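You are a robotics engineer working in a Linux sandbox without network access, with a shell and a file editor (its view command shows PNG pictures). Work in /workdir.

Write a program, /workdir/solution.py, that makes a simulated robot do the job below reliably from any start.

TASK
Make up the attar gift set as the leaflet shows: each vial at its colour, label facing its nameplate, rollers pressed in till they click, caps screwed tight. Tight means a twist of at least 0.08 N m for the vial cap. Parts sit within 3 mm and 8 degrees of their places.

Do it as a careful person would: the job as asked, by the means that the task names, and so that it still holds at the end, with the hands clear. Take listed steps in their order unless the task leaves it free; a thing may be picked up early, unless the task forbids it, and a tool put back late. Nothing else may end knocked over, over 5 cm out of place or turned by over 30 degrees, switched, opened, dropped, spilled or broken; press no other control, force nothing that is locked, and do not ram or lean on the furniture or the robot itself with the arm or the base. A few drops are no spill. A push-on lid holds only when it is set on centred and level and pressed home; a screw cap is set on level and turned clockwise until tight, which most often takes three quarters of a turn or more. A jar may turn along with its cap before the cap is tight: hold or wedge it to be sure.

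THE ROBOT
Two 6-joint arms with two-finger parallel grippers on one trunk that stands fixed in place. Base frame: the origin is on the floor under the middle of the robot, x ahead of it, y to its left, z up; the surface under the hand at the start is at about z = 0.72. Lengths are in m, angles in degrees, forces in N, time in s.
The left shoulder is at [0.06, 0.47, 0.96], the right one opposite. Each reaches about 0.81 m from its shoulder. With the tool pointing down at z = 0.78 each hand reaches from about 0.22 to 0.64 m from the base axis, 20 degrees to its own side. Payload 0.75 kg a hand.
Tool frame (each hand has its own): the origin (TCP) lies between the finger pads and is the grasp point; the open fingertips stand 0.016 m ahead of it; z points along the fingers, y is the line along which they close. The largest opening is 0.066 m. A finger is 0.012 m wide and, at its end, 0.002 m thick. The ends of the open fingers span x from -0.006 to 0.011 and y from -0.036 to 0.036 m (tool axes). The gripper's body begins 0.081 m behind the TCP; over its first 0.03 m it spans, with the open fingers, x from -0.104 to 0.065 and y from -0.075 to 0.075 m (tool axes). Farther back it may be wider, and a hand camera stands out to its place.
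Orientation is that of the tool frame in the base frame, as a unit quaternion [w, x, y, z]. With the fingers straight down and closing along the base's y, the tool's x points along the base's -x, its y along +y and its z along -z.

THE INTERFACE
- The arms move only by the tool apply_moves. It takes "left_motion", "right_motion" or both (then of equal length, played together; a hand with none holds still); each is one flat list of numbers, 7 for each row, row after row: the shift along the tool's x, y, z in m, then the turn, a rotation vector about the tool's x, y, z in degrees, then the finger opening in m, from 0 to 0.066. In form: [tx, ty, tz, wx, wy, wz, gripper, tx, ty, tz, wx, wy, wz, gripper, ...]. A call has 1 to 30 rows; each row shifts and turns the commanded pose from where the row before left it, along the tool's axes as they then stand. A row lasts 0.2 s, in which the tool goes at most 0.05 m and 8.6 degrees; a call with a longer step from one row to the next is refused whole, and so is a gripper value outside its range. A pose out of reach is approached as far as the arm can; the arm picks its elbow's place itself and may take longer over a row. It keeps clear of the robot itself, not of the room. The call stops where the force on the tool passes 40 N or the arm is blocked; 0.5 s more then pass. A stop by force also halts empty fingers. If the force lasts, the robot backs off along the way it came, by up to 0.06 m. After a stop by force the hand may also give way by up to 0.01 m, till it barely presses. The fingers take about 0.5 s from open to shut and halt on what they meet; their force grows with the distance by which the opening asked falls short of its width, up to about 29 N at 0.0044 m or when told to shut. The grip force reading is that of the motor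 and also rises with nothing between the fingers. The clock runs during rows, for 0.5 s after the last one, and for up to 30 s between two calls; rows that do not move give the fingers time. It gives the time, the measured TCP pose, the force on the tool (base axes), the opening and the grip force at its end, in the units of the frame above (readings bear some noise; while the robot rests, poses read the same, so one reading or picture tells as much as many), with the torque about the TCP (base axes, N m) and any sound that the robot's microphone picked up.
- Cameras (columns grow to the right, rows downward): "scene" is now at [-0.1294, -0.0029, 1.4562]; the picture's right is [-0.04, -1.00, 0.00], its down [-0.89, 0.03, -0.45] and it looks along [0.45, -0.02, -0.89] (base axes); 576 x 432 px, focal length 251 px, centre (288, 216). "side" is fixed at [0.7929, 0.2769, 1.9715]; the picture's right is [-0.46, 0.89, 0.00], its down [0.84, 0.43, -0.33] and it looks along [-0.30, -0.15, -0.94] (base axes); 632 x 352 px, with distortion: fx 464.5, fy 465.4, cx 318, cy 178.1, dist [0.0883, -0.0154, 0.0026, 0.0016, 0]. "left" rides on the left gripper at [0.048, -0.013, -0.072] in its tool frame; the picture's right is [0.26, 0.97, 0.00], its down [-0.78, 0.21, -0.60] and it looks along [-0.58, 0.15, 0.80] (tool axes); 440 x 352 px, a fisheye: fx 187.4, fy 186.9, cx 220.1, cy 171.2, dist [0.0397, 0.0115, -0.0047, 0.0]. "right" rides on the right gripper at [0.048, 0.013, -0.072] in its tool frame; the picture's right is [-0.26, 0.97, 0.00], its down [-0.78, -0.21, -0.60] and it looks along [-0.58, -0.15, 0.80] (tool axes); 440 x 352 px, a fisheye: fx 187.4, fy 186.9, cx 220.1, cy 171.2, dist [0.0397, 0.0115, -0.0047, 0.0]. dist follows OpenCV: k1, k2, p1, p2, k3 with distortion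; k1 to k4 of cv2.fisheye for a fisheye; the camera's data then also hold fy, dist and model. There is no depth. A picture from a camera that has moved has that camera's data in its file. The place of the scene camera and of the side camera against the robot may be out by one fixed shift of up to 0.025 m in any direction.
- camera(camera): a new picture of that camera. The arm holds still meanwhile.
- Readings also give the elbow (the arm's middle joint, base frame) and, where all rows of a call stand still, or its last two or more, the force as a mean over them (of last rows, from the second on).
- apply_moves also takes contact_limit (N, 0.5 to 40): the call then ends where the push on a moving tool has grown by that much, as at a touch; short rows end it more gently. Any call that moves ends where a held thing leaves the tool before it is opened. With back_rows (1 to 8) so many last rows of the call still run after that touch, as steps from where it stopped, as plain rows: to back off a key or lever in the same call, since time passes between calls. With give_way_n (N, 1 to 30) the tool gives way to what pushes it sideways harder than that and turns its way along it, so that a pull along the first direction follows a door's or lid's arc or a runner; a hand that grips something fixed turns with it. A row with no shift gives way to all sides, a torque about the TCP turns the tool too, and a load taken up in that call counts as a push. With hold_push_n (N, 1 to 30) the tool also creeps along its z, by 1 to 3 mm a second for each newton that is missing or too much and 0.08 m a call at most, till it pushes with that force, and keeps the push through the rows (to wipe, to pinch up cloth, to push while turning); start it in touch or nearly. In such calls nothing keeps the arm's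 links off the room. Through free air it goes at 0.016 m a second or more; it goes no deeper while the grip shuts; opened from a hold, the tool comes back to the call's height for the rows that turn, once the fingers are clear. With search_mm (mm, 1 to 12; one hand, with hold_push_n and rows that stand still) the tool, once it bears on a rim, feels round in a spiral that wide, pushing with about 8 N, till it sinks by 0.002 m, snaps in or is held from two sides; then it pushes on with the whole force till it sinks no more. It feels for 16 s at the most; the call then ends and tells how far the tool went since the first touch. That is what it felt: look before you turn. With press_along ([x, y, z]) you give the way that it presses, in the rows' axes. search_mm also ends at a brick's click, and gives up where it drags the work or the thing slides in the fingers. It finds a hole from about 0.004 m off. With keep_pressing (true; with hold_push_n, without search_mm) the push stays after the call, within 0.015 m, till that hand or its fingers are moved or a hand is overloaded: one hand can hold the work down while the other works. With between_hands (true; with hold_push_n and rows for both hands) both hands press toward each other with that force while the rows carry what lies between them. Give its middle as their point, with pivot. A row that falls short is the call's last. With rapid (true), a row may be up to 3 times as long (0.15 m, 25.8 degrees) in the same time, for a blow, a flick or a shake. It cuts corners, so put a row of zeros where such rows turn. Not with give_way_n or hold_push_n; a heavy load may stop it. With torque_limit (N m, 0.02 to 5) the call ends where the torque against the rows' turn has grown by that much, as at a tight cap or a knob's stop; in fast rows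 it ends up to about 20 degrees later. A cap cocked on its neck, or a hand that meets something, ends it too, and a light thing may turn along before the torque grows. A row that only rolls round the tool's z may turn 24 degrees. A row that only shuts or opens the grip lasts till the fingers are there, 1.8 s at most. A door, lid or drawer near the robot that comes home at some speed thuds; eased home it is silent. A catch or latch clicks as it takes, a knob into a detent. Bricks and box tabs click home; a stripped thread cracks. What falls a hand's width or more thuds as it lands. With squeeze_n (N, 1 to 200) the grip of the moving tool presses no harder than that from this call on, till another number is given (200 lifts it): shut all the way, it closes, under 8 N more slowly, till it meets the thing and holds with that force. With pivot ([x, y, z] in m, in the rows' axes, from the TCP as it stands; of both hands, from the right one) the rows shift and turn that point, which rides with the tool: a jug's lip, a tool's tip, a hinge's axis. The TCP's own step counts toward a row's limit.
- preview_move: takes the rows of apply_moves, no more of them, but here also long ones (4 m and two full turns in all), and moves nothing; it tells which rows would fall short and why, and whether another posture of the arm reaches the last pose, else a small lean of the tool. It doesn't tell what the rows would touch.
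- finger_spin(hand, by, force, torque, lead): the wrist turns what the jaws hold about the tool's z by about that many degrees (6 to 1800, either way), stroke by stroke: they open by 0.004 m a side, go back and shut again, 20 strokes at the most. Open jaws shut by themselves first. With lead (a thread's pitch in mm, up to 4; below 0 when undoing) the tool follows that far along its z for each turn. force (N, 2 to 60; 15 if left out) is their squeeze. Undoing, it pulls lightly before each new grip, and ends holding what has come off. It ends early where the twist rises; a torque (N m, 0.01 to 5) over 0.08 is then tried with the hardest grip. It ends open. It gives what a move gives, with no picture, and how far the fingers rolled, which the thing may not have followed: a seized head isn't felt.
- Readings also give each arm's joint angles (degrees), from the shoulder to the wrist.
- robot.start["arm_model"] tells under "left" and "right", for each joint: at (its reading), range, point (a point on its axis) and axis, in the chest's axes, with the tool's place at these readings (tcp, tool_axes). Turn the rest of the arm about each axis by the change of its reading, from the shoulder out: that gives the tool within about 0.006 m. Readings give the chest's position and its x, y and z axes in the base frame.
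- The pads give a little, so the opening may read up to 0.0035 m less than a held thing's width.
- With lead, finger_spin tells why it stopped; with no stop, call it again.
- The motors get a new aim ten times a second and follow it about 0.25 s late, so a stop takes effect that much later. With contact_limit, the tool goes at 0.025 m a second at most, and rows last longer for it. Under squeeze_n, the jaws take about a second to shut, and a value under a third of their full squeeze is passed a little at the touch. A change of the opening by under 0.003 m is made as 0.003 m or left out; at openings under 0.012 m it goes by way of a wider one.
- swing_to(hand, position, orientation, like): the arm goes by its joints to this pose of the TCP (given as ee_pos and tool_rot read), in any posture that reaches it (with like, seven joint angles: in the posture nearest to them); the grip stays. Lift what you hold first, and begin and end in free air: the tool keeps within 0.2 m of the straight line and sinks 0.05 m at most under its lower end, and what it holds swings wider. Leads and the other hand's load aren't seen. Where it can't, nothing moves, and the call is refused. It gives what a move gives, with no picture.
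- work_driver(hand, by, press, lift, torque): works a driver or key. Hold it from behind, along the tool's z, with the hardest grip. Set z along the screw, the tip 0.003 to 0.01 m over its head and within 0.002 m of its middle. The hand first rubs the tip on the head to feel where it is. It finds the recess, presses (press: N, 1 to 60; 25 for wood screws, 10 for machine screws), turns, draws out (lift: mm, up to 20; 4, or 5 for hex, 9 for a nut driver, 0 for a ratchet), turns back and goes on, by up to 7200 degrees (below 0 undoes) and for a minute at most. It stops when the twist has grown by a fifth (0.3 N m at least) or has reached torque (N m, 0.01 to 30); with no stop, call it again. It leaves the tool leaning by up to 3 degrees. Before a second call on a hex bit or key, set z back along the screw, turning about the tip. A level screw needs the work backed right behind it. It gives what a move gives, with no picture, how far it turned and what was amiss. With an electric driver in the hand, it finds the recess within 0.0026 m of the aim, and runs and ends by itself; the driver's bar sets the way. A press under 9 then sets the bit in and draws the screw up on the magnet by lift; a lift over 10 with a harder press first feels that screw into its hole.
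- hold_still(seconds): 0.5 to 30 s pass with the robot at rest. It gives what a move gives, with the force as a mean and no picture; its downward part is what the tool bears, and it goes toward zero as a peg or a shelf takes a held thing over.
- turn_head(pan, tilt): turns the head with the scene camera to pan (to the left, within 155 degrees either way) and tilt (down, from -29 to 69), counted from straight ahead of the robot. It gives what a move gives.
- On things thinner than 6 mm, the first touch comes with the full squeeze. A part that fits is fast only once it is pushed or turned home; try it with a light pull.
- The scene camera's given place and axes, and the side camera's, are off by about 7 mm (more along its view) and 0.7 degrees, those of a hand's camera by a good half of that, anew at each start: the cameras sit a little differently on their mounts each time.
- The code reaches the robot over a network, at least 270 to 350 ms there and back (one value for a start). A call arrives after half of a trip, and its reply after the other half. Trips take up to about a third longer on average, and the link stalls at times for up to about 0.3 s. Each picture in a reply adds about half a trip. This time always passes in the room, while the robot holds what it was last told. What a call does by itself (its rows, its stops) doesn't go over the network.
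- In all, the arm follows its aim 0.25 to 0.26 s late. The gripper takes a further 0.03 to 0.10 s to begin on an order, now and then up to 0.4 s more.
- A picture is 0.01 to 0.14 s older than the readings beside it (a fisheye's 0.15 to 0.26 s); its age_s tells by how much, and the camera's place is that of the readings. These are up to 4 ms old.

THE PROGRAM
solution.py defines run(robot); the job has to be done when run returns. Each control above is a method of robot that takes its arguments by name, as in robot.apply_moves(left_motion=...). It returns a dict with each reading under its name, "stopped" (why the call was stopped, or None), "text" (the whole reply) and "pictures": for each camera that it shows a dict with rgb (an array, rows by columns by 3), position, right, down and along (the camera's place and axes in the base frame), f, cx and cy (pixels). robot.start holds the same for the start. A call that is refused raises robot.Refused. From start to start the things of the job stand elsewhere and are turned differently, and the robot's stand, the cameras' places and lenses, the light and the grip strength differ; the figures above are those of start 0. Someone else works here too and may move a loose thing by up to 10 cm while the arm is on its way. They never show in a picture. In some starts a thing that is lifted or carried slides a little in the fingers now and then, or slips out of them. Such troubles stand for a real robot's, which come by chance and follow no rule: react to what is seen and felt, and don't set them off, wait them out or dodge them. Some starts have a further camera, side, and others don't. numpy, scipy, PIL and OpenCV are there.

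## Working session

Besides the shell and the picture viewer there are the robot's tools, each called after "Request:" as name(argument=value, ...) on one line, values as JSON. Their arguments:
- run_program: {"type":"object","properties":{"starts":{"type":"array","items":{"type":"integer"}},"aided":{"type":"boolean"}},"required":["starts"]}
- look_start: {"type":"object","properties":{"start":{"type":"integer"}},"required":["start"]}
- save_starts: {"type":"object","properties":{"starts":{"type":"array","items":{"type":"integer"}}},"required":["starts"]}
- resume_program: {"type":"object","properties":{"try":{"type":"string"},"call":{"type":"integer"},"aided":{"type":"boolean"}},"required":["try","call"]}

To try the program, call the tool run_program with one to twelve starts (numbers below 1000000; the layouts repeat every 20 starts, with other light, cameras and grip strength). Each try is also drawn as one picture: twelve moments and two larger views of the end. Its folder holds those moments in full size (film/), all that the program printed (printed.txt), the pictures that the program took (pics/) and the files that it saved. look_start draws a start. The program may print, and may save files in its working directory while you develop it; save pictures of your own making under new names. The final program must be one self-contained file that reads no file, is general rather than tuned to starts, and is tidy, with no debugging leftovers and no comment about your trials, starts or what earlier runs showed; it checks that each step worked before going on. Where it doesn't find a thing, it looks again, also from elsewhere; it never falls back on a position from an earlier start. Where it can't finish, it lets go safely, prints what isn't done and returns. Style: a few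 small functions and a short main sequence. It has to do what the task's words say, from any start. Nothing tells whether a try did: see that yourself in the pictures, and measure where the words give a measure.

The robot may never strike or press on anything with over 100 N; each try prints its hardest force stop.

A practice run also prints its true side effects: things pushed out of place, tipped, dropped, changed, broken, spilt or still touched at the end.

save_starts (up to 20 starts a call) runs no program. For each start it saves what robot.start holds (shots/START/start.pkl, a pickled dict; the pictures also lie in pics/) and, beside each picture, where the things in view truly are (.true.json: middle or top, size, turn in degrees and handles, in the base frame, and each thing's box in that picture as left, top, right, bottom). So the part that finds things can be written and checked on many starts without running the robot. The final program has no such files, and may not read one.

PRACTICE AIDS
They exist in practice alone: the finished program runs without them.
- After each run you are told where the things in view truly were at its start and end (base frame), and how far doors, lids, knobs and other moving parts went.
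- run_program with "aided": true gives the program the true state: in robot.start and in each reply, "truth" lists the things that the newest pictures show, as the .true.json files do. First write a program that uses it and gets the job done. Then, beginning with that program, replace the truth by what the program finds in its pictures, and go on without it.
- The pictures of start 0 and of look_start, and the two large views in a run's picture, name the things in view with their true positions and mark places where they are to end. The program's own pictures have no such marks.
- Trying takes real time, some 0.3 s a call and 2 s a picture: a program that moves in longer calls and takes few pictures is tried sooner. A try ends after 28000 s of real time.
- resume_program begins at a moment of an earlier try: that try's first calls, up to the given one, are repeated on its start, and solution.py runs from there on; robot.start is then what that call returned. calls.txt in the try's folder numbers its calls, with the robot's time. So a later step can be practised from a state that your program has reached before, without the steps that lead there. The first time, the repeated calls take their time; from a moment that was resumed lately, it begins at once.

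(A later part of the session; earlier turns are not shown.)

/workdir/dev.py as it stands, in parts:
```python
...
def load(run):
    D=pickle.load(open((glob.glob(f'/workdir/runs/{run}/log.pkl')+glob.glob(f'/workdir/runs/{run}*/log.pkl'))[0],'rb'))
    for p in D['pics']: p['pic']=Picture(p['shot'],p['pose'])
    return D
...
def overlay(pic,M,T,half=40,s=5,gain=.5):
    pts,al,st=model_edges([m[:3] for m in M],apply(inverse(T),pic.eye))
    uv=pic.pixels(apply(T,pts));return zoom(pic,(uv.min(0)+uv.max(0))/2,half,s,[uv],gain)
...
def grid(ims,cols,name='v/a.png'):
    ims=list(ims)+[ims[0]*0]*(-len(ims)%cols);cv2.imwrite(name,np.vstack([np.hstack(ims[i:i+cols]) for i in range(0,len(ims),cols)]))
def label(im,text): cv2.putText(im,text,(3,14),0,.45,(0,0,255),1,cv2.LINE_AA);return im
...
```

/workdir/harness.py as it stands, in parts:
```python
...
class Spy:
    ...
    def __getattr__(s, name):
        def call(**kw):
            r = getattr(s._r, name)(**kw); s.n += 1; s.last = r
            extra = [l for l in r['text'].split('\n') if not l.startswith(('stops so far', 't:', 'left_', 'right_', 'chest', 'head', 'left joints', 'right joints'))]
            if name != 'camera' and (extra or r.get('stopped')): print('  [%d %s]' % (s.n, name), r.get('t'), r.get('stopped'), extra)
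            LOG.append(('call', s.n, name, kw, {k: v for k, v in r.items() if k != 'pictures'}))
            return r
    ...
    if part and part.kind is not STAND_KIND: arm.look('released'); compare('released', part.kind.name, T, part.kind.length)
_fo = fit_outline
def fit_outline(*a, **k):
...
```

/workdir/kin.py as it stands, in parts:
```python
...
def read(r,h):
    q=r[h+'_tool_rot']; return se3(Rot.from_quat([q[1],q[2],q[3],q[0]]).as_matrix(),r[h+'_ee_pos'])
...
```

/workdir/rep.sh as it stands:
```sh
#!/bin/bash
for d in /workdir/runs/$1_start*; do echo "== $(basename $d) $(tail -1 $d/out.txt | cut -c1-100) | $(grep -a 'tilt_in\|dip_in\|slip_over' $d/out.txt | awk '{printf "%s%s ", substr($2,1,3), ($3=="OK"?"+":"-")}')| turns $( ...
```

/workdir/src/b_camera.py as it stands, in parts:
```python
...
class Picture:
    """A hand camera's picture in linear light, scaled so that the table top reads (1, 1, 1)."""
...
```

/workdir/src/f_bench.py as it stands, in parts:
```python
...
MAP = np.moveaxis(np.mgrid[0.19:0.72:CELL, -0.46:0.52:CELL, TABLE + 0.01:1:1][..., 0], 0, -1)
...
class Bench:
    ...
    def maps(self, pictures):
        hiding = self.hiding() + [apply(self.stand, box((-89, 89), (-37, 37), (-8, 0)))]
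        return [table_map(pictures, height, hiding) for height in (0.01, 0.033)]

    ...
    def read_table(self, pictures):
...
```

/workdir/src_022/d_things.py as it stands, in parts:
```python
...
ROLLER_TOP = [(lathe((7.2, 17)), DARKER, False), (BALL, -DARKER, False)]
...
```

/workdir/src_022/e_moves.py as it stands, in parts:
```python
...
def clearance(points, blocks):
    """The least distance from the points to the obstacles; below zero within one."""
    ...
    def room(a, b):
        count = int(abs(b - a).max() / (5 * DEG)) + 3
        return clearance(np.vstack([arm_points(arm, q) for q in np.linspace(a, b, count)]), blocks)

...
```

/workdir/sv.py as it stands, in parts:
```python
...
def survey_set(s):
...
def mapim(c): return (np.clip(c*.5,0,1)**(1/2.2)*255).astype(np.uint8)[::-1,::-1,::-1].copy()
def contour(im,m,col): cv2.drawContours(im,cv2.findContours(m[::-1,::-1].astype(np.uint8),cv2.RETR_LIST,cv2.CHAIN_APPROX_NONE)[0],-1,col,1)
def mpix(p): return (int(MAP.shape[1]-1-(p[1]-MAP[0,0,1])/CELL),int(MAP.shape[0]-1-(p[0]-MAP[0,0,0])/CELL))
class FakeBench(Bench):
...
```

```bash
cd /workdir; ./rep.sh 033; grep -a -h "dip_in" runs/033_start*/out.txt | cut -c19-; grep -a "apply_moves" runs/033_start*/out.txt | grep -v "snap" | cut -c10-230
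```

```text
== 033_start20 END [1, 0, 0] troubles 10 | ros+ | turns 
TROUBLE n114 the arm was stopped on its way
TROUBLE n156 the jasmine is not where it was seen
TROUBLE n187 no loose jasmine is in sight
TROUBLE n225 the jasmine cannot be brought to its place
TROUBLE n264 the jasmine cannot be brought to its place
TROUBLE n303 the jasmine cannot be brought to its place
TROUBLE n342 the jasmine cannot be brought to its place
TROUBLE n381 the jasmine cannot be brought to its place
TROUBLE n420 the jasmine cannot be brought to its place
TROUBLE n459 the jasmine cannot be brought to its place
== 033_start21 END [5, 5, 5] troubles 2 | ros+ jas+ khu+ rol+ rol+ rol- rol+ cap+ cap+ cap+ | turns 149 149 150 149 150 147 10 8 149 150 150 149 150 138 8 150 150 149 150 150 137 5 
TROUBLE n33 the stand is not where it was seen
TROUBLE n530 the fingers missed the cap
== 033_start22 END [5, 5, 5] troubles 5 | ros+ jas+ khu+ rol+ rol- rol+ rol+ rol+ cap+ cap+ cap+ | turns 150 150 150 150 149 147 2 1 150 150 149 149 150 147 9 2 150 149 149 150 150 149 2 3 
TROUBLE n32 the stand is not where it was seen
TROUBLE n172 the hand was stopped or lost what it held
TROUBLE n223 the arm was stopped on its way
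TROUBLE n346 no roller clicks into the rose vial
TROUBLE n464 the jasmine vial's neck is not where it should be
== 033_start23 END [5, 5, 5] troubles 1 | ros+ jas+ khu+ rol+ rol+ rol+ cap+ cap+ cap+ | turns 150 150 150 150 150 149 13 14 149 150 149 150 149 148 5 3 150 150 149 150 150 146 7 5 
TROUBLE n296 the hand was stopped or lost what it held
== 033_start25 END [1, 1, 1] troubles 10 | ros+ jas+ khu+ | turns 
TROUBLE n66 the arm was stopped on its way
TROUBLE n122 the rose cannot be brought to its place
TROUBLE n159 the rose cannot be brought to its place
TROUBLE n220 the rose cannot be brought to its place
TROUBLE n257 the rose cannot be brought to its place
TROUBLE n294 the rose cannot be brought to its place
TROUBLE n331 the rose cannot be brought to its place
TROUBLE n368 the rose is not where it was seen
TROUBLE n537 the arm was stopped on its way
TROUBLE n619 the fingers missed the roller
== 033_start26 END [5, 5, 5] troubles 0 | ros+ jas+ khu+ rol+ rol- rol- rol- rol- rol- rol+ rol+ cap+ cap+ cap+ | turns 149 149 149 149 149 149 7 12 150 149 149 149 149 147 3 3 150 150 150 149 150 149 1 6 
OK n216 calls 4 depth 5.3 ahead 0.6 left -1.2 Fz 3.3
OK n283 calls 5 depth 4.7 ahead -0.1 left -0.3 Fz 5.9
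MISSED n353 calls 6 depth 1.7 ahead 0.2 left -0.0 Fz 7.4
OK n364 calls 7 depth 5.0 ahead 0.5 left 0.7 Fz 3.8
OK n338 calls 8 depth 4.2 ahead -0.2 left 0.5 Fz 4.6
MISSED n422 calls 6 depth 2.8 ahead 0.9 left -0.5 Fz 5.6
OK n430 calls 4 depth 6.3 ahead -0.2 left -0.1 Fz 3.4
OK n572 calls 8 depth 6.7 ahead 0.8 left -0.3 Fz 3.8
OK n642 calls 7 depth 3.9 ahead 0.2 left -0.1 Fz 3.5
OK n204 calls 8 depth 6.1 ahead 0.6 left -0.5 Fz 2.5
OK n263 calls 5 depth 5.9 ahead 0.3 left -0.9 Fz 2.9
OK n381 calls 8 depth 4.1 ahead 1.2 left 0.0 Fz 4.9
OK n185 calls 4 depth 4.6 ahead -0.1 left 0.5 Fz 3.5
MISSED n231 calls 6 depth -2.1 ahead 0.8 left 3.6 Fz 8.2
MISSED n243 calls 8 depth 0.3 ahead 1.0 left 2.1 Fz 7.2
MISSED n255 calls 8 depth 0.7 ahead 0.7 left 2.4 Fz 7.5
MISSED n267 calls 8 depth 0.3 ahead 0.2 left 1.7 Fz 7.9
MISSED n279 calls 8 depth 0.5 ahead 0.3 left 1.8 Fz 7.1
OK n287 calls 4 depth 4.6 ahead -0.2 left -0.1 Fz 3.2
OK n332 calls 8 depth 3.6 ahead -0.1 left -0.5 Fz 5.6
start20/out.txt:  [114 apply_moves] 211.9 stopped in row 5 (right hand): the held thing left the tool; the commanded pose is now the measured one ['stopped in row 5 (right hand): the held thing left the tool; the commande
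start21/out.txt:  [486 apply_moves] 993.8 stopped in row 30 (left hand): the torque grew by the amount asked; the commanded pose is now the measured one ['stopped in row 30 (left hand): the torque grew by the amount asked
start21/out.txt:  [496 apply_moves] 1010.8 stopped in row 3 (left hand): the torque grew by the amount asked; the commanded pose is now the measured one ['stopped in row 3 (left hand): the torque grew by the amount asked;
start21/out.txt:  [507 apply_moves] 1024.7 stopped in row 3 (left hand): the torque grew by the amount asked; the commanded pose is now the measured one ['stopped in row 3 (left hand): the torque grew by the amount asked;
start21/out.txt:  [659 apply_moves] 1352.7 stopped in row 29 (right hand): the torque grew by the amount asked; the commanded pose is now the measured one ['stopped in row 29 (right hand): the torque grew by the amount as
start21/out.txt:  [670 apply_moves] 1370.2 stopped in row 3 (right hand): the torque grew by the amount asked; the commanded pose is now the measured one ['stopped in row 3 (right hand): the torque grew by the amount aske
start21/out.txt:  [813 apply_moves] 1682.8 stopped in row 29 (right hand): the torque grew by the amount asked; the commanded pose is now the measured one ['stopped in row 29 (right hand): the torque grew by the amount as
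start21/out.txt:  [823 apply_moves] 1699.0 stopped in row 3 (right hand): the torque grew by the amount asked; the commanded pose is now the measured one ['stopped in row 3 (right hand): the torque grew by the amount aske
start22/out.txt:  [172 apply_moves] 335.3 stopped in row 6 (right hand): the held thing left the tool; the commanded pose is now the measured one ['stopped in row 6 (right hand): the held thing left the tool; the commande
start22/out.txt:  [223 apply_moves] 437.2 stopped in row 1 (right hand): the held thing left the tool; the commanded pose is now the measured one ['stopped in row 1 (right hand): the held thing left the tool; the commande
start22/out.txt:  [804 apply_moves] 1655.8 stopped in row 30 (right hand): the torque grew by the amount asked; the commanded pose is now the measured one ['stopped in row 30 (right hand): the torque grew by the amount as
start22/out.txt:  [814 apply_moves] 1673.5 stopped in row 3 (right hand): the torque grew by the amount asked; the commanded pose is now the measured one ['stopped in row 3 (right hand): the torque grew by the amount aske
start22/out.txt:  [824 apply_moves] 1685.8 stopped in row 3 (right hand): the torque grew by the amount asked; the commanded pose is now the measured one ['stopped in row 3 (right hand): the torque grew by the amount aske
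start22/out.txt:  [923 apply_moves] 1903.6 stopped in row 30 (right hand): the torque grew by the amount asked; the commanded pose is now the measured one ['stopped in row 30 (right hand): the torque grew by the amount as
start22/out.txt:  [933 apply_moves] 1921.1 stopped in row 3 (right hand): the torque grew by the amount asked; the commanded pose is now the measured one ['stopped in row 3 (right hand): the torque grew by the amount aske
start22/out.txt:  [943 apply_moves] 1934.6 stopped in row 3 (right hand): the torque grew by the amount asked; the commanded pose is now the measured one ['stopped in row 3 (right hand): the torque grew by the amount aske
start22/out.txt:  [1103 apply_moves] 2239.5 stopped in row 3 (left hand): the torque grew by the amount asked; the commanded pose is now the measured one ['stopped in row 3 (left hand): the torque grew by the amount asked
start22/out.txt:  [1118 apply_moves] 2258.6 stopped in row 3 (left hand): the torque grew by the amount asked; the commanded pose is now the measured one ['stopped in row 3 (left hand): the torque grew by the amount asked
start23/out.txt:  [295 apply_moves] 578.7 stopped in row 1 (left hand): the force on the tool passed its limit at 40 N (the readings are from after the stop); the commanded pose is now the measured one ['stopped in row 1 
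start23/out.txt:  [296 apply_moves] 580.5 stopped in row 4 (left hand): the force on the tool passed its limit at 54 N (the readings are from after the stop); the commanded pose is now the measured one ['stopped in row 4 
start23/out.txt:  [503 apply_moves] 1012.5 stopped in row 4 (right hand): the torque grew by the amount asked; the commanded pose is now the measured one ['stopped in row 4 (right hand): the torque grew by the amount aske
start23/out.txt:  [514 apply_moves] 1026.6 stopped in row 4 (right hand): the torque grew by the amount asked; the commanded pose is now the measured one ['stopped in row 4 (right hand): the torque grew by the amount aske
start23/out.txt:  [621 apply_moves] 1250.0 stopped in row 30 (right hand): the torque grew by the amount asked; the commanded pose is now the measured one ['stopped in row 30 (right hand): the torque grew by the amount as
start23/out.txt:  [631 apply_moves] 1266.5 stopped in row 3 (right hand): the torque grew by the amount asked; the commanded pose is now the measured one ['stopped in row 3 (right hand): the torque grew by the amount aske
start23/out.txt:  [643 apply_moves] 1280.4 stopped in row 3 (right hand): the torque grew by the amount asked; the commanded pose is now the measured one ['stopped in row 3 (right hand): the torque grew by the amount aske
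start23/out.txt:  [755 apply_moves] 1498.5 stopped in row 30 (left hand): the torque grew by the amount asked; the commanded pose is now the measured one ['stopped in row 30 (left hand): the torque grew by the amount aske
start23/out.txt:  [770 apply_moves] 1521.3 stopped in row 3 (left hand): the torque grew by the amount asked; the commanded pose is now the measured one ['stopped in row 3 (left hand): the torque grew by the amount asked;
start23/out.txt:  [779 apply_moves] 1532.4 stopped in row 3 (left hand): the torque grew by the amount asked; the commanded pose is now the measured one ['stopped in row 3 (left hand): the torque grew by the amount asked;
start25/out.txt:  [66 apply_moves] 130.0 stopped in row 6 (right hand): the held thing left the tool; the commanded pose is now the measured one ['stopped in row 6 (right hand): the held thing left the tool; the commanded
start25/out.txt:  [537 apply_moves] 1069.8 stopped in row 1 (right hand): the held thing left the tool; the commanded pose is now the measured one ['stopped in row 1 (right hand): the held thing left the tool; the command
start25/out.txt:  [614 apply_moves] 1226.9 stopped in row 2 (left hand): the force on the tool passed its limit at 41 N (the readings are from after the stop); the commanded pose is now the measured one ['stopped in row 2
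start25/out.txt:  [616 apply_moves] 1231.0 stopped in row 1 (left hand): the force on the tool passed its limit at 49 N (the readings are from after the stop); the commanded pose is now the measured one ['stopped in row 1
start26/out.txt:  [471 apply_moves] 1002.8 stopped in row 3 (right hand): the torque grew by the amount asked; the commanded pose is now the measured one ['stopped in row 3 (right hand): the torque grew by the amount aske
start26/out.txt:  [483 apply_moves] 1018.5 stopped in row 4 (right hand): the torque grew by the amount asked; the commanded pose is now the measured one ['stopped in row 4 (right hand): the torque grew by the amount aske
start26/out.txt:  [595 apply_moves] 1238.2 stopped in row 30 (right hand): the torque grew by the amount asked; the commanded pose is now the measured one ['stopped in row 30 (right hand): the torque grew by the amount as
start26/out.txt:  [607 apply_moves] 1257.3 stopped in row 3 (right hand): the torque grew by the amount asked; the commanded pose is now the measured one ['stopped in row 3 (right hand): the torque grew by the amount aske
start26/out.txt:  [621 apply_moves] 1273.5 stopped in row 3 (right hand): the torque grew by the amount asked; the commanded pose is now the measured one ['stopped in row 3 (right hand): the torque grew by the amount aske
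start26/out.txt:  [728 apply_moves] 1486.8 stopped in row 30 (right hand): the torque grew by the amount asked; the commanded pose is now the measured one ['stopped in row 30 (right hand): the torque grew by the amount as
start26/out.txt:  [741 apply_moves] 1506.3 stopped in row 3 (right hand): the torque grew by the amount asked; the commanded pose is now the measured one ['stopped in row 3 (right hand): the torque grew by the amount aske
start26/out.txt:  [756 apply_moves] 1523.0 stopped in row 3 (right hand): the torque grew by the amount asked; the commanded pose is now the measured one ['stopped in row 3 (right hand): the torque grew by the amount aske
```

```bash
cd /workdir; python - <<'E'
s=open('harness.py').read()
s=s.replace("if name != 'camera' and (extra or r.get('stopped')): print('  [%d %s]' % (s.n, name), r.get('t'), r.get('stopped'), extra)",
"if name != 'camera' and (extra or r.get('stopped')) and 'torque grew' not in (r.get('stopped') or ''): print('  [%d]' % s.n, (r.get('stopped') or str(extra)).split(';')[0][:110])")
open('harness.py','w').write(s)
E
cat > ctx.sh <<'E'
#!/bin/bash
# ctx.sh run pattern before after
grep -a -v "torque grew" /workdir/runs/$1/out.txt | grep -a -m1 -B${3:-6} -A${4:-0} "$2" | sed 's/  */ /g' | cut -c1-175
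E
chmod +x ctx.sh; ./ctx.sh 033_start21 "TROUBLE n33" 3 3;echo; ./ctx.sh 033_start22 "TROUBLE n32" 3 3; echo; ./ctx.sh 033_start21 "TROUBLE n530" 4 3; echo; ./ctx.sh 033_start22 "TROUBLE n346" 9; echo;  ./ctx.sh 033_start22 "TROUBLE n464" 12; echo; ./ctx.sh 033_start23 "TROUBLE n296" 6; echo; ./ctx.sh 033_start26 "n287 calls" 26
```

```text
 fit fit_stand score 0.11 count 57 [-0.55 -0.21 0.07 -0.06 0.1 0.16]
 fit fit_stand score 0.21 count 77 [-1.19 -2.09 -0.86 0.13 0.14 -0.94]
 fit fit_stand score 0.12 count 60 [-0.47 -1.61 0.68 -0.1 -0.35 -0.16]
TROUBLE n33 the stand is not where it was seen
 fit fit_stand score 0.94 count 429 [-0.66 0.86 0.17 -0.09 0.26 0.19]
 fit fit_stand score 0.94 count 429 [-0.66 5.85 0.18 -0.08 0.27 0.19]
 fit fit_stand score 0.95 count 430 [-0.66 -4.14 0.18 -0.09 0.26 0.18]

 fit fit_stand score 0.22 count 101 [-0.79 -0.42 0.36 0.21 0.24 -0.5 ]
 fit fit_stand score 0.16 count 80 [ 1.07 -0.1 -0.57 0.15 -0.16 0.82]
 fit fit_stand score 0.17 count 72 [ 0.12 1.17 -0.79 0.09 -0.21 0.71]
TROUBLE n32 the stand is not where it was seen
 fit fit_stand score 0.98 count 350 [-0.43 -0.11 -0.64 0.14 -0.05 -0.52]
 fit fit_stand score 0.98 count 351 [-0.43 4.89 -0.65 0.15 -0.05 -0.52]
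 fit fit_stand score 0.98 count 351 [-0.42 -5.1 -0.64 0.14 -0.05 -0.52]

CHECKPOINT 533 call 511 t 1030.7
 inspected(3, True) cap n517 est [267.5 38.15 732.8 ] tilt 90 yaw -122 true-est [ 4.5 2.85 -1.8 ] tilt 90 yaw 58.0
PLAN cap right stage pitch 90 cost 11.3 ends [0.27 0.05 0.73] [ 0.44 -0.11 0.73] cam z 0.00 0.00
 fit fit_resting score 1.00 count 75 [-0.23 -0.68 1.27 -0.01 0.01 0.17]
TROUBLE n530 the fingers missed the cap
 fit fit_stand score 0.94 count 286 [-1.49 -2.51 0.52 0.07 0. -0.12]
 fit fit_stand score 0.94 count 286 [-1.49 2.49 0.53 0.07 0.01 -0.12]
 fit fit_stand score 0.94 count 286 [-1.49 -7.51 0.52 0.07 0. -0.12]

 fit fit_stand score 0.74 count 122 [ 0.08 -2.9 0.31 -0.08 0.14 -0.33]
 fit fit_stand score 0.74 count 122 [ 5.08 2.1 0.31 -0.08 0.13 -0.33]
 fit fit_stand score 0.74 count 122 [ 5.08 7.09 0.31 -0.08 0.12 -0.33]
 fit fit_stand score 0.74 count 122 [ 5.08 -2.9 0.31 -0.08 0.13 -0.33]
 fit fit_stand score 0.74 count 122 [-4.91 2.1 0.31 -0.08 0.14 -0.33]
 fit fit_stand score 0.75 count 123 [-4.91 7.09 0.31 -0.08 0.14 -0.33]
 fit fit_stand score 0.74 count 122 [-4.91 -2.9 0.32 -0.08 0.14 -0.33]
 fit stand n346 est [397.09 -33.51 732. ] tilt 0 yaw 98 true-est [ 0.91 -0.49 0. ] tilt 0 yaw 98.0
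 axis n346 roller score 0.79 [-1.22 -1. ]
TROUBLE n346 no roller clicks into the rose vial

 fit fit_stand score 0.32 count 29 [ 1.57 -2.58 0.11 -0. -0.01 -3.69]
 fit fit_stand score 0.18 count 17 [ 2.13 -0.8 -0. -0.03 -0. -0.07]
 fit fit_stand score 0.33 count 41 [-0.37 3.62 -0.02 0.02 0.02 -0.87]
 fit fit_stand score 0.32 count 24 [ 3.4 2.72 -0.01 0.03 -0.04 4.09]
 fit fit_stand score 0.40 count 28 [ 2.54 -0.26 -0.1 0.03 -0.03 -1.38]
 fit fit_stand score 0.31 count 25 [-0.99 0.54 -0.12 0.06 -0.04 0.97]
 fit fit_stand score 0.35 count 25 [ 3.72 4.31 -0.26 0.08 -0.06 1.22]
 fit fit_stand score 0.33 count 27 [-1.65 -3.64 0.18 -0.05 0.07 -0.75]
 fit fit_stand score 0.17 count 18 [ 3.2 -0.74 -0.12 0.06 -0.03 -0.19]
 fit fit_stand score 0.40 count 40 [-1.67 3.02 0.33 -0.02 0.13 -0.98]
 fit stand n464 est [394.76 -35.99 732. ] tilt 0 yaw 103 true-est [-21.76 -7.01 0. ] tilt 0 yaw 103.0
 axis n464 neck score 0.21 [0.85 1.16]
TROUBLE n464 the jasmine vial's neck is not where it should be

CHECKPOINT 331 call 282 t 550.6
 inspected(3, True) roller n289 est [462.85 262.9 727.17] tilt 90 yaw -44 true-est [ 4.15 2.1 -0.17] tilt 90 yaw 133.0
PLAN roller left final pitch 65 cost 4.0 [0.46 0.27 0.73] [0.38 0.02 0.78] cam z -0.42 0.91
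 fit fit_resting score 0.50 count 15 [-1.1 0.56 -0.14 -0. -0. -0.85]
 [295 apply_moves] 578.7 stopped in row 1 (left hand): the force on the tool passed its limit at 40 N (the readings are from after the stop); the commanded pose is now the mea
 [296 apply_moves] 580.5 stopped in row 4 (left hand): the force on the tool passed its limit at 54 N (the readings are from after the stop); the commanded pose is now the mea
TROUBLE n296 the hand was stopped or lost what it held

 held roller n270 est [377.44 -0.99 822.85] tilt 0 yaw -132 true-est [-1.44 5.99 1.15] tilt 3 yaw 49.0
 fit fit_stand score 0.83 count 63 [-0.4 0.04 0.18 -0.02 0.04 -0.05]
 fit fit_stand score 0.83 count 63 [-0.42 5.02 0.14 -0.03 0.04 -0.05]
 fit fit_stand score 0.82 count 62 [-0.38 -4.92 0.22 -0.01 0.05 -0.07]
 fit fit_stand score 0.83 count 63 [ 4.58 0.04 0.17 -0.03 0.03 -0.03]
 fit fit_stand score 0.83 count 63 [ 4.59 5.02 0.15 -0.03 0.03 -0.03]
 fit fit_stand score 0.84 count 64 [ 4.57 -4.92 0.22 -0.02 0.02 -0.03]
 fit fit_stand score 0.82 count 63 [-5.28 0.06 0.15 -0.01 0.05 -0.1 ]
 fit fit_stand score 0.57 count 48 [-3.35 4.87 -0.09 -0.03 0.1 -0.2 ]
 fit fit_stand score 0.58 count 53 [-1.05 -4.92 0.22 -0.02 -0.07 0.06]
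 fit stand n270 est [343.92 -41.46 732. ] tilt 0 yaw -27 true-est [-2.92 5.46 0. ] tilt 0 yaw -27.0
 axis n270 neck score 0.72 [-0.94 -0.93]
 dip_in roller MISSED n279 calls 8 depth 0.5 ahead 0.3 left 1.8 Fz 7.1
 fit find_in_hand score 0.84 count 31 [-0.08 -0.01 0.03 -0. -0.15 0.02]
 held roller n282 est [376.73 -2.64 821.52] tilt 0 yaw -132 true-est [-1.73 5.64 1.48] tilt 3 yaw 49.0
 fit fit_stand score 0.85 count 69 [-0.08 -0.2 0.37 -0.12 0.05 0.24]
 fit fit_stand score 0.85 count 69 [-0.07 4.77 0.35 -0.13 0.06 0.23]
 fit fit_stand score 0.85 count 69 [-0.09 -5.16 0.42 -0.11 0.05 0.25]
 fit fit_stand score 0.85 count 69 [ 4.9 -0.19 0.39 -0.12 0.04 0.26]
 fit fit_stand score 0.85 count 69 [ 4.88 4.79 0.35 -0.12 0.04 0.32]
 fit fit_stand score 0.64 count 54 [ 4.25 -5.25 0.29 -0.15 -0.08 0.37]
 fit fit_stand score 0.59 count 56 [-0.24 -0.26 0.17 -0.13 0.02 0.33]
 fit fit_stand score 0.61 count 58 [-0.14 4.8 0.24 -0.13 0.02 0.39]
 fit fit_stand score 0.61 count 58 [-0.2 -5.18 0.28 -0.12 0.02 0.37]
 fit stand n282 est [343.76 -41.6 732. ] tilt 0 yaw -27 true-est [-2.76 5.6 0. ] tilt 0 yaw -27.0
 axis n282 neck score 0.61 [-0.5 -0.52]
 dip_in roller OK n287 calls 4 depth 4.6 ahead -0.2 left -0.1 Fz 3.2
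```

```bash
cd /workdir; python - <<'E'
s=open('harness.py').read()
i=s.index('_fo = fit_outline');j=s.index('_insp = ')
s=s[:i]+'''_fr = fit_resting
def fit_resting(*a, **k):
    import sys
    r = _fr(*a, **k)
    if sys._getframe(1).f_code.co_name == 'pick_up': print('   again %.2f' % r.score, (r.pose - a[3] @ a[2])[:3, 3] * 1e3)
    return r
'''+s[j:]
open('harness.py','w').write(s)
E
sed -i 's/grep -a -v "torque grew"/grep -a -v "torque grew\\|fit fit_stand"/' ctx.sh
./ctx.sh 033_start22 "TROUBLE n346" 9; echo;  ./ctx.sh 033_start22 "TROUBLE n464" 22; echo;  ./ctx.sh 033_start26 "n243 calls" 12; grep -a "fit stand" runs/033_start21/out.txt | head -3 | cut -c1-140; grep -a "^stand" runs/033_start21/out.txt
cat > calls.py <<'E'
import pickle,sys,numpy as np
D=pickle.load(open(f'runs/{sys.argv[1]}/log.pkl','rb'));h=None
for c in D['log']:
    r=c[4]
    if 'right_motion' in c[3]: h='right'
    if 'left_motion' in c[3]: h='left'
    if int(sys.argv[2])<=c[1]<=int(sys.argv[3]):
        if c[2]!='apply_moves': print(c[1],c[2]);continue
        m=np.reshape(c[3][h+'_motion'],(-1,7))
        print(c[1],h[0],len(m),np.round(np.array(r[h+'_ee_pos'])*1e3,1),'F',r[h+'_contact_force'],'gap',r[h+'_opening'],m[-1,6].round(4),{k:v for k,v in c[3].items() if 'motion' not in k} or '',(r.get('stopped') or '')[:60])
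E
python calls.py 033_start23 290 299; python calls.py 033_start21 520 530
```

```text
 fit find_in_hand score 0.37 count 15 [ 1.53 0.13 -0.41 -0.05 -0.33 -0.03]
 held roller n329 est [366.26 -75.07 827.16] tilt 2 yaw -22 true-est [-3.26 1.07 4.84] tilt 2 yaw 146.0
 fit stand n329 est [399.17 -33.27 732. ] tilt 0 yaw 99 true-est [-1.17 -0.73 0. ] tilt 0 yaw 98.0
 axis n329 neck score 0.93 [-0.17 1. ]
 dip_in roller OK n338 calls 8 depth 4.2 ahead -0.2 left 0.5 Fz 4.6
 released roller n342 est [407.42 -87.02 794.26] tilt 0 yaw -22 true-est [-77.42 84.02 -67.26] tilt 90 yaw 86.0
CHECKPOINT 211 call 343 t 682.5
 fit stand n346 est [397.09 -33.51 732. ] tilt 0 yaw 98 true-est [ 0.91 -0.49 0. ] tilt 0 yaw 98.0
 axis n346 roller score 0.79 [-1.22 -1. ]
TROUBLE n346 no roller clicks into the rose vial

 fit find_in_hand score 0.64 count 30 [ 0.43 -0.01 -0.1 -0.03 -1.05 0. ]
 held roller n425 est [367.17 -73.77 825.03] tilt 0 yaw -22 true-est [-2.17 1.77 1.97] tilt 2 yaw -166.0
 fit stand n425 est [399.95 -35.13 732. ] tilt 0 yaw 98 true-est [-1.95 1.13 0. ] tilt 0 yaw 98.0
 axis n425 neck score 0.98 [0.3 0.79]
 dip_in roller OK n430 calls 4 depth 6.3 ahead -0.2 left -0.1 Fz 3.4
 released roller n434 est [408.06 -89.87 792.22] tilt 1 yaw -21 true-est [-1.06 0.87 -0.22] tilt 0 yaw -166.0
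CHECKPOINT 211 call 435 t 888.9
 fit stand n438 est [397.37 -33.22 732. ] tilt 0 yaw 98 true-est [ 0.63 -0.78 0. ] tilt 0 yaw 98.0
 axis n438 roller score 0.88 [2.33 0.31]
 [442 apply_moves] 906.5 None ['heard: snap']
CHECKPOINT 311 call 444 t 910.7
 inspected(3, True) roller n450 est [530.63 -96.67 727.1 ] tilt 90 yaw 164 true-est [-1.63 -0.33 -0.1 ] tilt 90 yaw 74.0
PLAN roller right final pitch 65 cost 2.1 [ 0.54 -0.1 0.73] [ 0.4 -0.03 0.78] cam z -0.42 0.91
 fit fit_resting score 0.72 count 23 [ 0.66 0.29 -0.08 -0. 0. -0.94]
 fit find_in_hand score 0.90 count 35 [-0.29 0.02 -1.15 -0. -1.24 -0. ]
 fit find_in_hand score 0.88 count 35 [-1.11 -0.12 -0.13 0.02 -1. 0.05]
 fit find_in_hand score 0.88 count 35 [-1.9 -0.26 0.9 0.05 -0.65 0.08]
 fit find_in_hand score 0.31 count 8 [ 1.29 0.3 -0.97 -0.05 0.08 -0.08]
 fit find_in_hand score 0.36 count 9 [ 1.11 0.07 -0.56 -0.02 -0.1 -0.01]
 held roller n464 est [356.73 -17.54 818.88] tilt 1 yaw -22 true-est [-2.73 -1.46 1.12] tilt 2 yaw -99.0
 fit stand n464 est [394.76 -35.99 732. ] tilt 0 yaw 103 true-est [-21.76 -7.01 0. ] tilt 0 yaw 103.0
 axis n464 neck score 0.21 [0.85 1.16]
TROUBLE n464 the jasmine vial's neck is not where it should be

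 fit find_in_hand score 0.79 count 30 [-1.63 0.29 0.25 -0.07 -1.41 -0.07]
 fit find_in_hand score 0.38 count 10 [ 0.1 -0.08 -0.27 -0. 0.12 0.01]
 fit find_in_hand score 0.48 count 12 [-0.86 0.11 0.56 -0.02 0.19 -0.03]
 fit find_in_hand score 0.42 count 11 [-2.26 0.07 0.92 -0.02 0.18 -0.02]
 held roller n224 est [375.52 -4.54 816.59] tilt 2 yaw -132 true-est [-3.52 4.54 -1.59] tilt 1 yaw 48.0
 fit stand n224 est [343.8 -40.93 732. ] tilt 0 yaw -27 true-est [-2.8 4.93 0. ] tilt 0 yaw -27.0
 axis n224 neck score 0.95 [ 0.02 -0.49]
 dip_in roller MISSED n231 calls 6 depth -2.1 ahead 0.8 left 3.6 Fz 8.2
 fit find_in_hand score 0.76 count 29 [-2.23 0.37 0.15 -0.06 -0.45 -0.12]
 held roller n234 est [378.12 -2.72 823.38] tilt 0 yaw -132 true-est [-2.12 5.72 1.62] tilt 2 yaw 49.0
 fit stand n234 est [344.17 -41.35 732. ] tilt 0 yaw -27 true-est [-3.17 5.35 0. ] tilt 0 yaw -27.0
 axis n234 neck score 0.75 [-0.56 0.04]
 dip_in roller MISSED n243 calls 8 depth 0.3 ahead 1.0 left 2.1 Fz 7.2
   fit stand n31 est [470.21  40.47 732.  ] tilt 0 yaw -44 true-est [4.79 3.53 0.  ] tilt 0 yaw -45.0
   fit stand n38 est [403.09   9.37 732.  ] tilt 0 yaw -46 true-est [4.91 3.63 0.  ] tilt 0 yaw -47.0
   fit stand n66 est [402.43   9.62 732.  ] tilt 0 yaw -46 true-est [5.57 3.38 0.  ] tilt 0 yaw -47.0
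stand [470.76  39.95 744.     0.     0.   -44.34] calls 2
290 l 14 [473.7 261.1 780.7] F [-5.0, 3.2, 1.8] gap 0.0301 0.03  
291 camera
292 l 7 [471.9 260.3 748.9] F [-11.5, 6.8, 16.9] gap 0.0294 0.03  
293 l 1 [472.1 260.2 748.6] F [-13.9, 7.7, 25.6] gap 0.0294 0.03  
294 l 1 [472.2 260.2 748.5] F [-12.3, 6.2, 31.9] gap 0.0294 0.03  
295 l 1 [471.6 260.  749. ] F [-2.1, 0.2, 5.2] gap 0.0301 0.03  stopped in row 1 (left hand): the force on the tool passed i
296 l 4 [471.6 259.9 749. ] F [-2.8, 0.9, 5.6] gap 0.0298 0.03  stopped in row 4 (left hand): the force on the tool passed i
297 l 5 [471.1 260.8 766.6] F [8.0, -4.9, -4.5] gap 0.0301 0.03  
298 l 25 [419.8  65.7 916.7] F [7.2, -7.1, -1.8] gap 0.0659 0.066  
299 camera
520 camera
521 r 5 [271.3  42.5 743.4] F [-3.3, -7.5, 1.7] gap 0.0465 0.046  
522 r 1 [271.3  46.  749.9] F [4.0, 11.0, -3.9] gap 0.0465 0.046  
523 r 1 [270.3  45.6 748.7] F [0.6, 1.0, 2.4] gap 0.0465 0.046  
524 r 1 [271.1  44.7 746.5] F [0.4, 1.4, 2.2] gap 0.0465 0.046  
525 r 1 [270.7  43.8 746.8] F [0.4, -0.6, -0.2] gap 0.0465 0.046  
526 r 2 [269.6  44.2 742. ] F [-0.3, -2.2, 0.8] gap 0.0465 0.046  
527 r 1 [269.1  44.2 741.7] F [-2.0, -5.4, 4.4] gap 0.0359 0.0 {'squeeze_n': 25} 
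528 r 1 [269.1  44.6 741.7] F [0.5, 0.7, 2.5] gap 0.0398 0.0399 {'squeeze_n': 200} 
529 r 1 [268.9  44.3 741.8] F [-1.8, -4.9, 1.9] gap 0.049 0.0489 {'squeeze_n': 200} 
530 r 10 [266.9  43.7 784.4] F [1.6, 3.2, -3.2] gap 0.049 0.0489  
```

```bash
cd /workdir; cat > t42.py <<'E'
from sv import *
def blockim(pics,stand,stage,centre):
    b=FakeBench(stand,stage);b.mistaken=[];b.read_table(pics);im=mapim(b.maps(pics)[0])
    for bl in b.room[2:]: contour(im,clearance(MAP[...,None,:],[bl])<0,(0,0,255))
    u,v=mpix(centre);return cv2.resize(im[v-40:v+40,u-55:u+55],None,fx=3,fy=3,interpolation=cv2.INTER_CUBIC)
ims=[]
for s in (23,34,25,37):
    P,stand,TT=survey_set(s);ims.append(label(blockim([p['pic'] for p in P],stand,(0,0,0),(.52,.23)),str(s)))
def pic(run,n):
    D=pickle.load(open(f'runs/{run}/log.pkl','rb'));p=[p for p in D['pics'] if p['n']<=n][-1];p['pic']=Picture(p['shot'],p['pose']);return p
for run,n in (('033_start23',291),('033_start25',614)):
    p=pic(run,n);ims.append(label(cv2.resize(raw(p)[60:300,55:385],None,fx=1,fy=1),'%s %d'%(run,p['n'])))
for n in (329,425):
    p=pic('033_start22',n);T=p['tool']@p['held'];im=np.zeros((240,330,3),np.uint8);im[:,:240]=overlay(p['pic'],ROLLER_TOP,T,30,4,gain=.35);ims.append(label(im,'prior n%d'%n))
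grid(ims,4)
E
python t42.py; grep -a "fit find_in_hand" runs/033_start22/out.txt | sed -n '/./p' | awk 'NR>0' | head -0; ./ctx.sh 033_start22 "held roller n329" 8; ./ctx.sh 033_start25 "TROUBLE n619" 6
```

```text
 inspected(3, True) roller n321 est [449.91 119.48 727.42] tilt 90 yaw 59 true-est [-2.91 0.52 -0.42] tilt 90 yaw 149.0
PLAN roller left final pitch 55 cost 0.6 [0.44 0.11 0.73] [ 0.41 -0.09 0.78] cam z -0.57 0.82
 fit fit_resting score 0.61 count 23 [-1.21 -1.14 -0.2 0. -0. -0.47]
 fit find_in_hand score 0.72 count 34 [ 0.1 0.35 -0.09 -0.06 -0.83 -0.08]
 fit find_in_hand score 0.76 count 35 [-0.62 0.49 0.69 -0.08 -0.69 -0.1 ]
 fit find_in_hand score 0.67 count 31 [-1.32 0.64 1.5 -0.07 -0.35 -0.13]
 fit find_in_hand score 0.32 count 13 [-0.36 0.01 -0.16 -0.02 -0.36 -0.01]
 fit find_in_hand score 0.37 count 15 [ 1.53 0.13 -0.41 -0.05 -0.33 -0.03]
 held roller n329 est [366.26 -75.07 827.16] tilt 2 yaw -22 true-est [-3.26 1.07 4.84] tilt 2 yaw 146.0
CHECKPOINT 111 call 603 t 1197.7
 inspected(3, True) roller n610 est [524.34 263.34 727.04] tilt 90 yaw 96 true-est [-1.34 -3.34 -0.04] tilt 90 yaw -174.0
PLAN roller left final pitch 55 cost 0.5 [0.53 0.25 0.73] [ 0.35 -0.03 0.78] cam z -0.57 0.82
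 fit fit_resting score 0.63 count 22 [ 0.36 -0.19 -0.13 0. 0. 1.21]
 [614 apply_moves] 1226.9 stopped in row 2 (left hand): the force on the tool passed its limit at 41 N (the readings are from after the stop); the commanded pose is now the me
 [616 apply_moves] 1231.0 stopped in row 1 (left hand): the force on the tool passed its limit at 49 N (the readings are from after the stop); the commanded pose is now the me
TROUBLE n619 the fingers missed the roller
```

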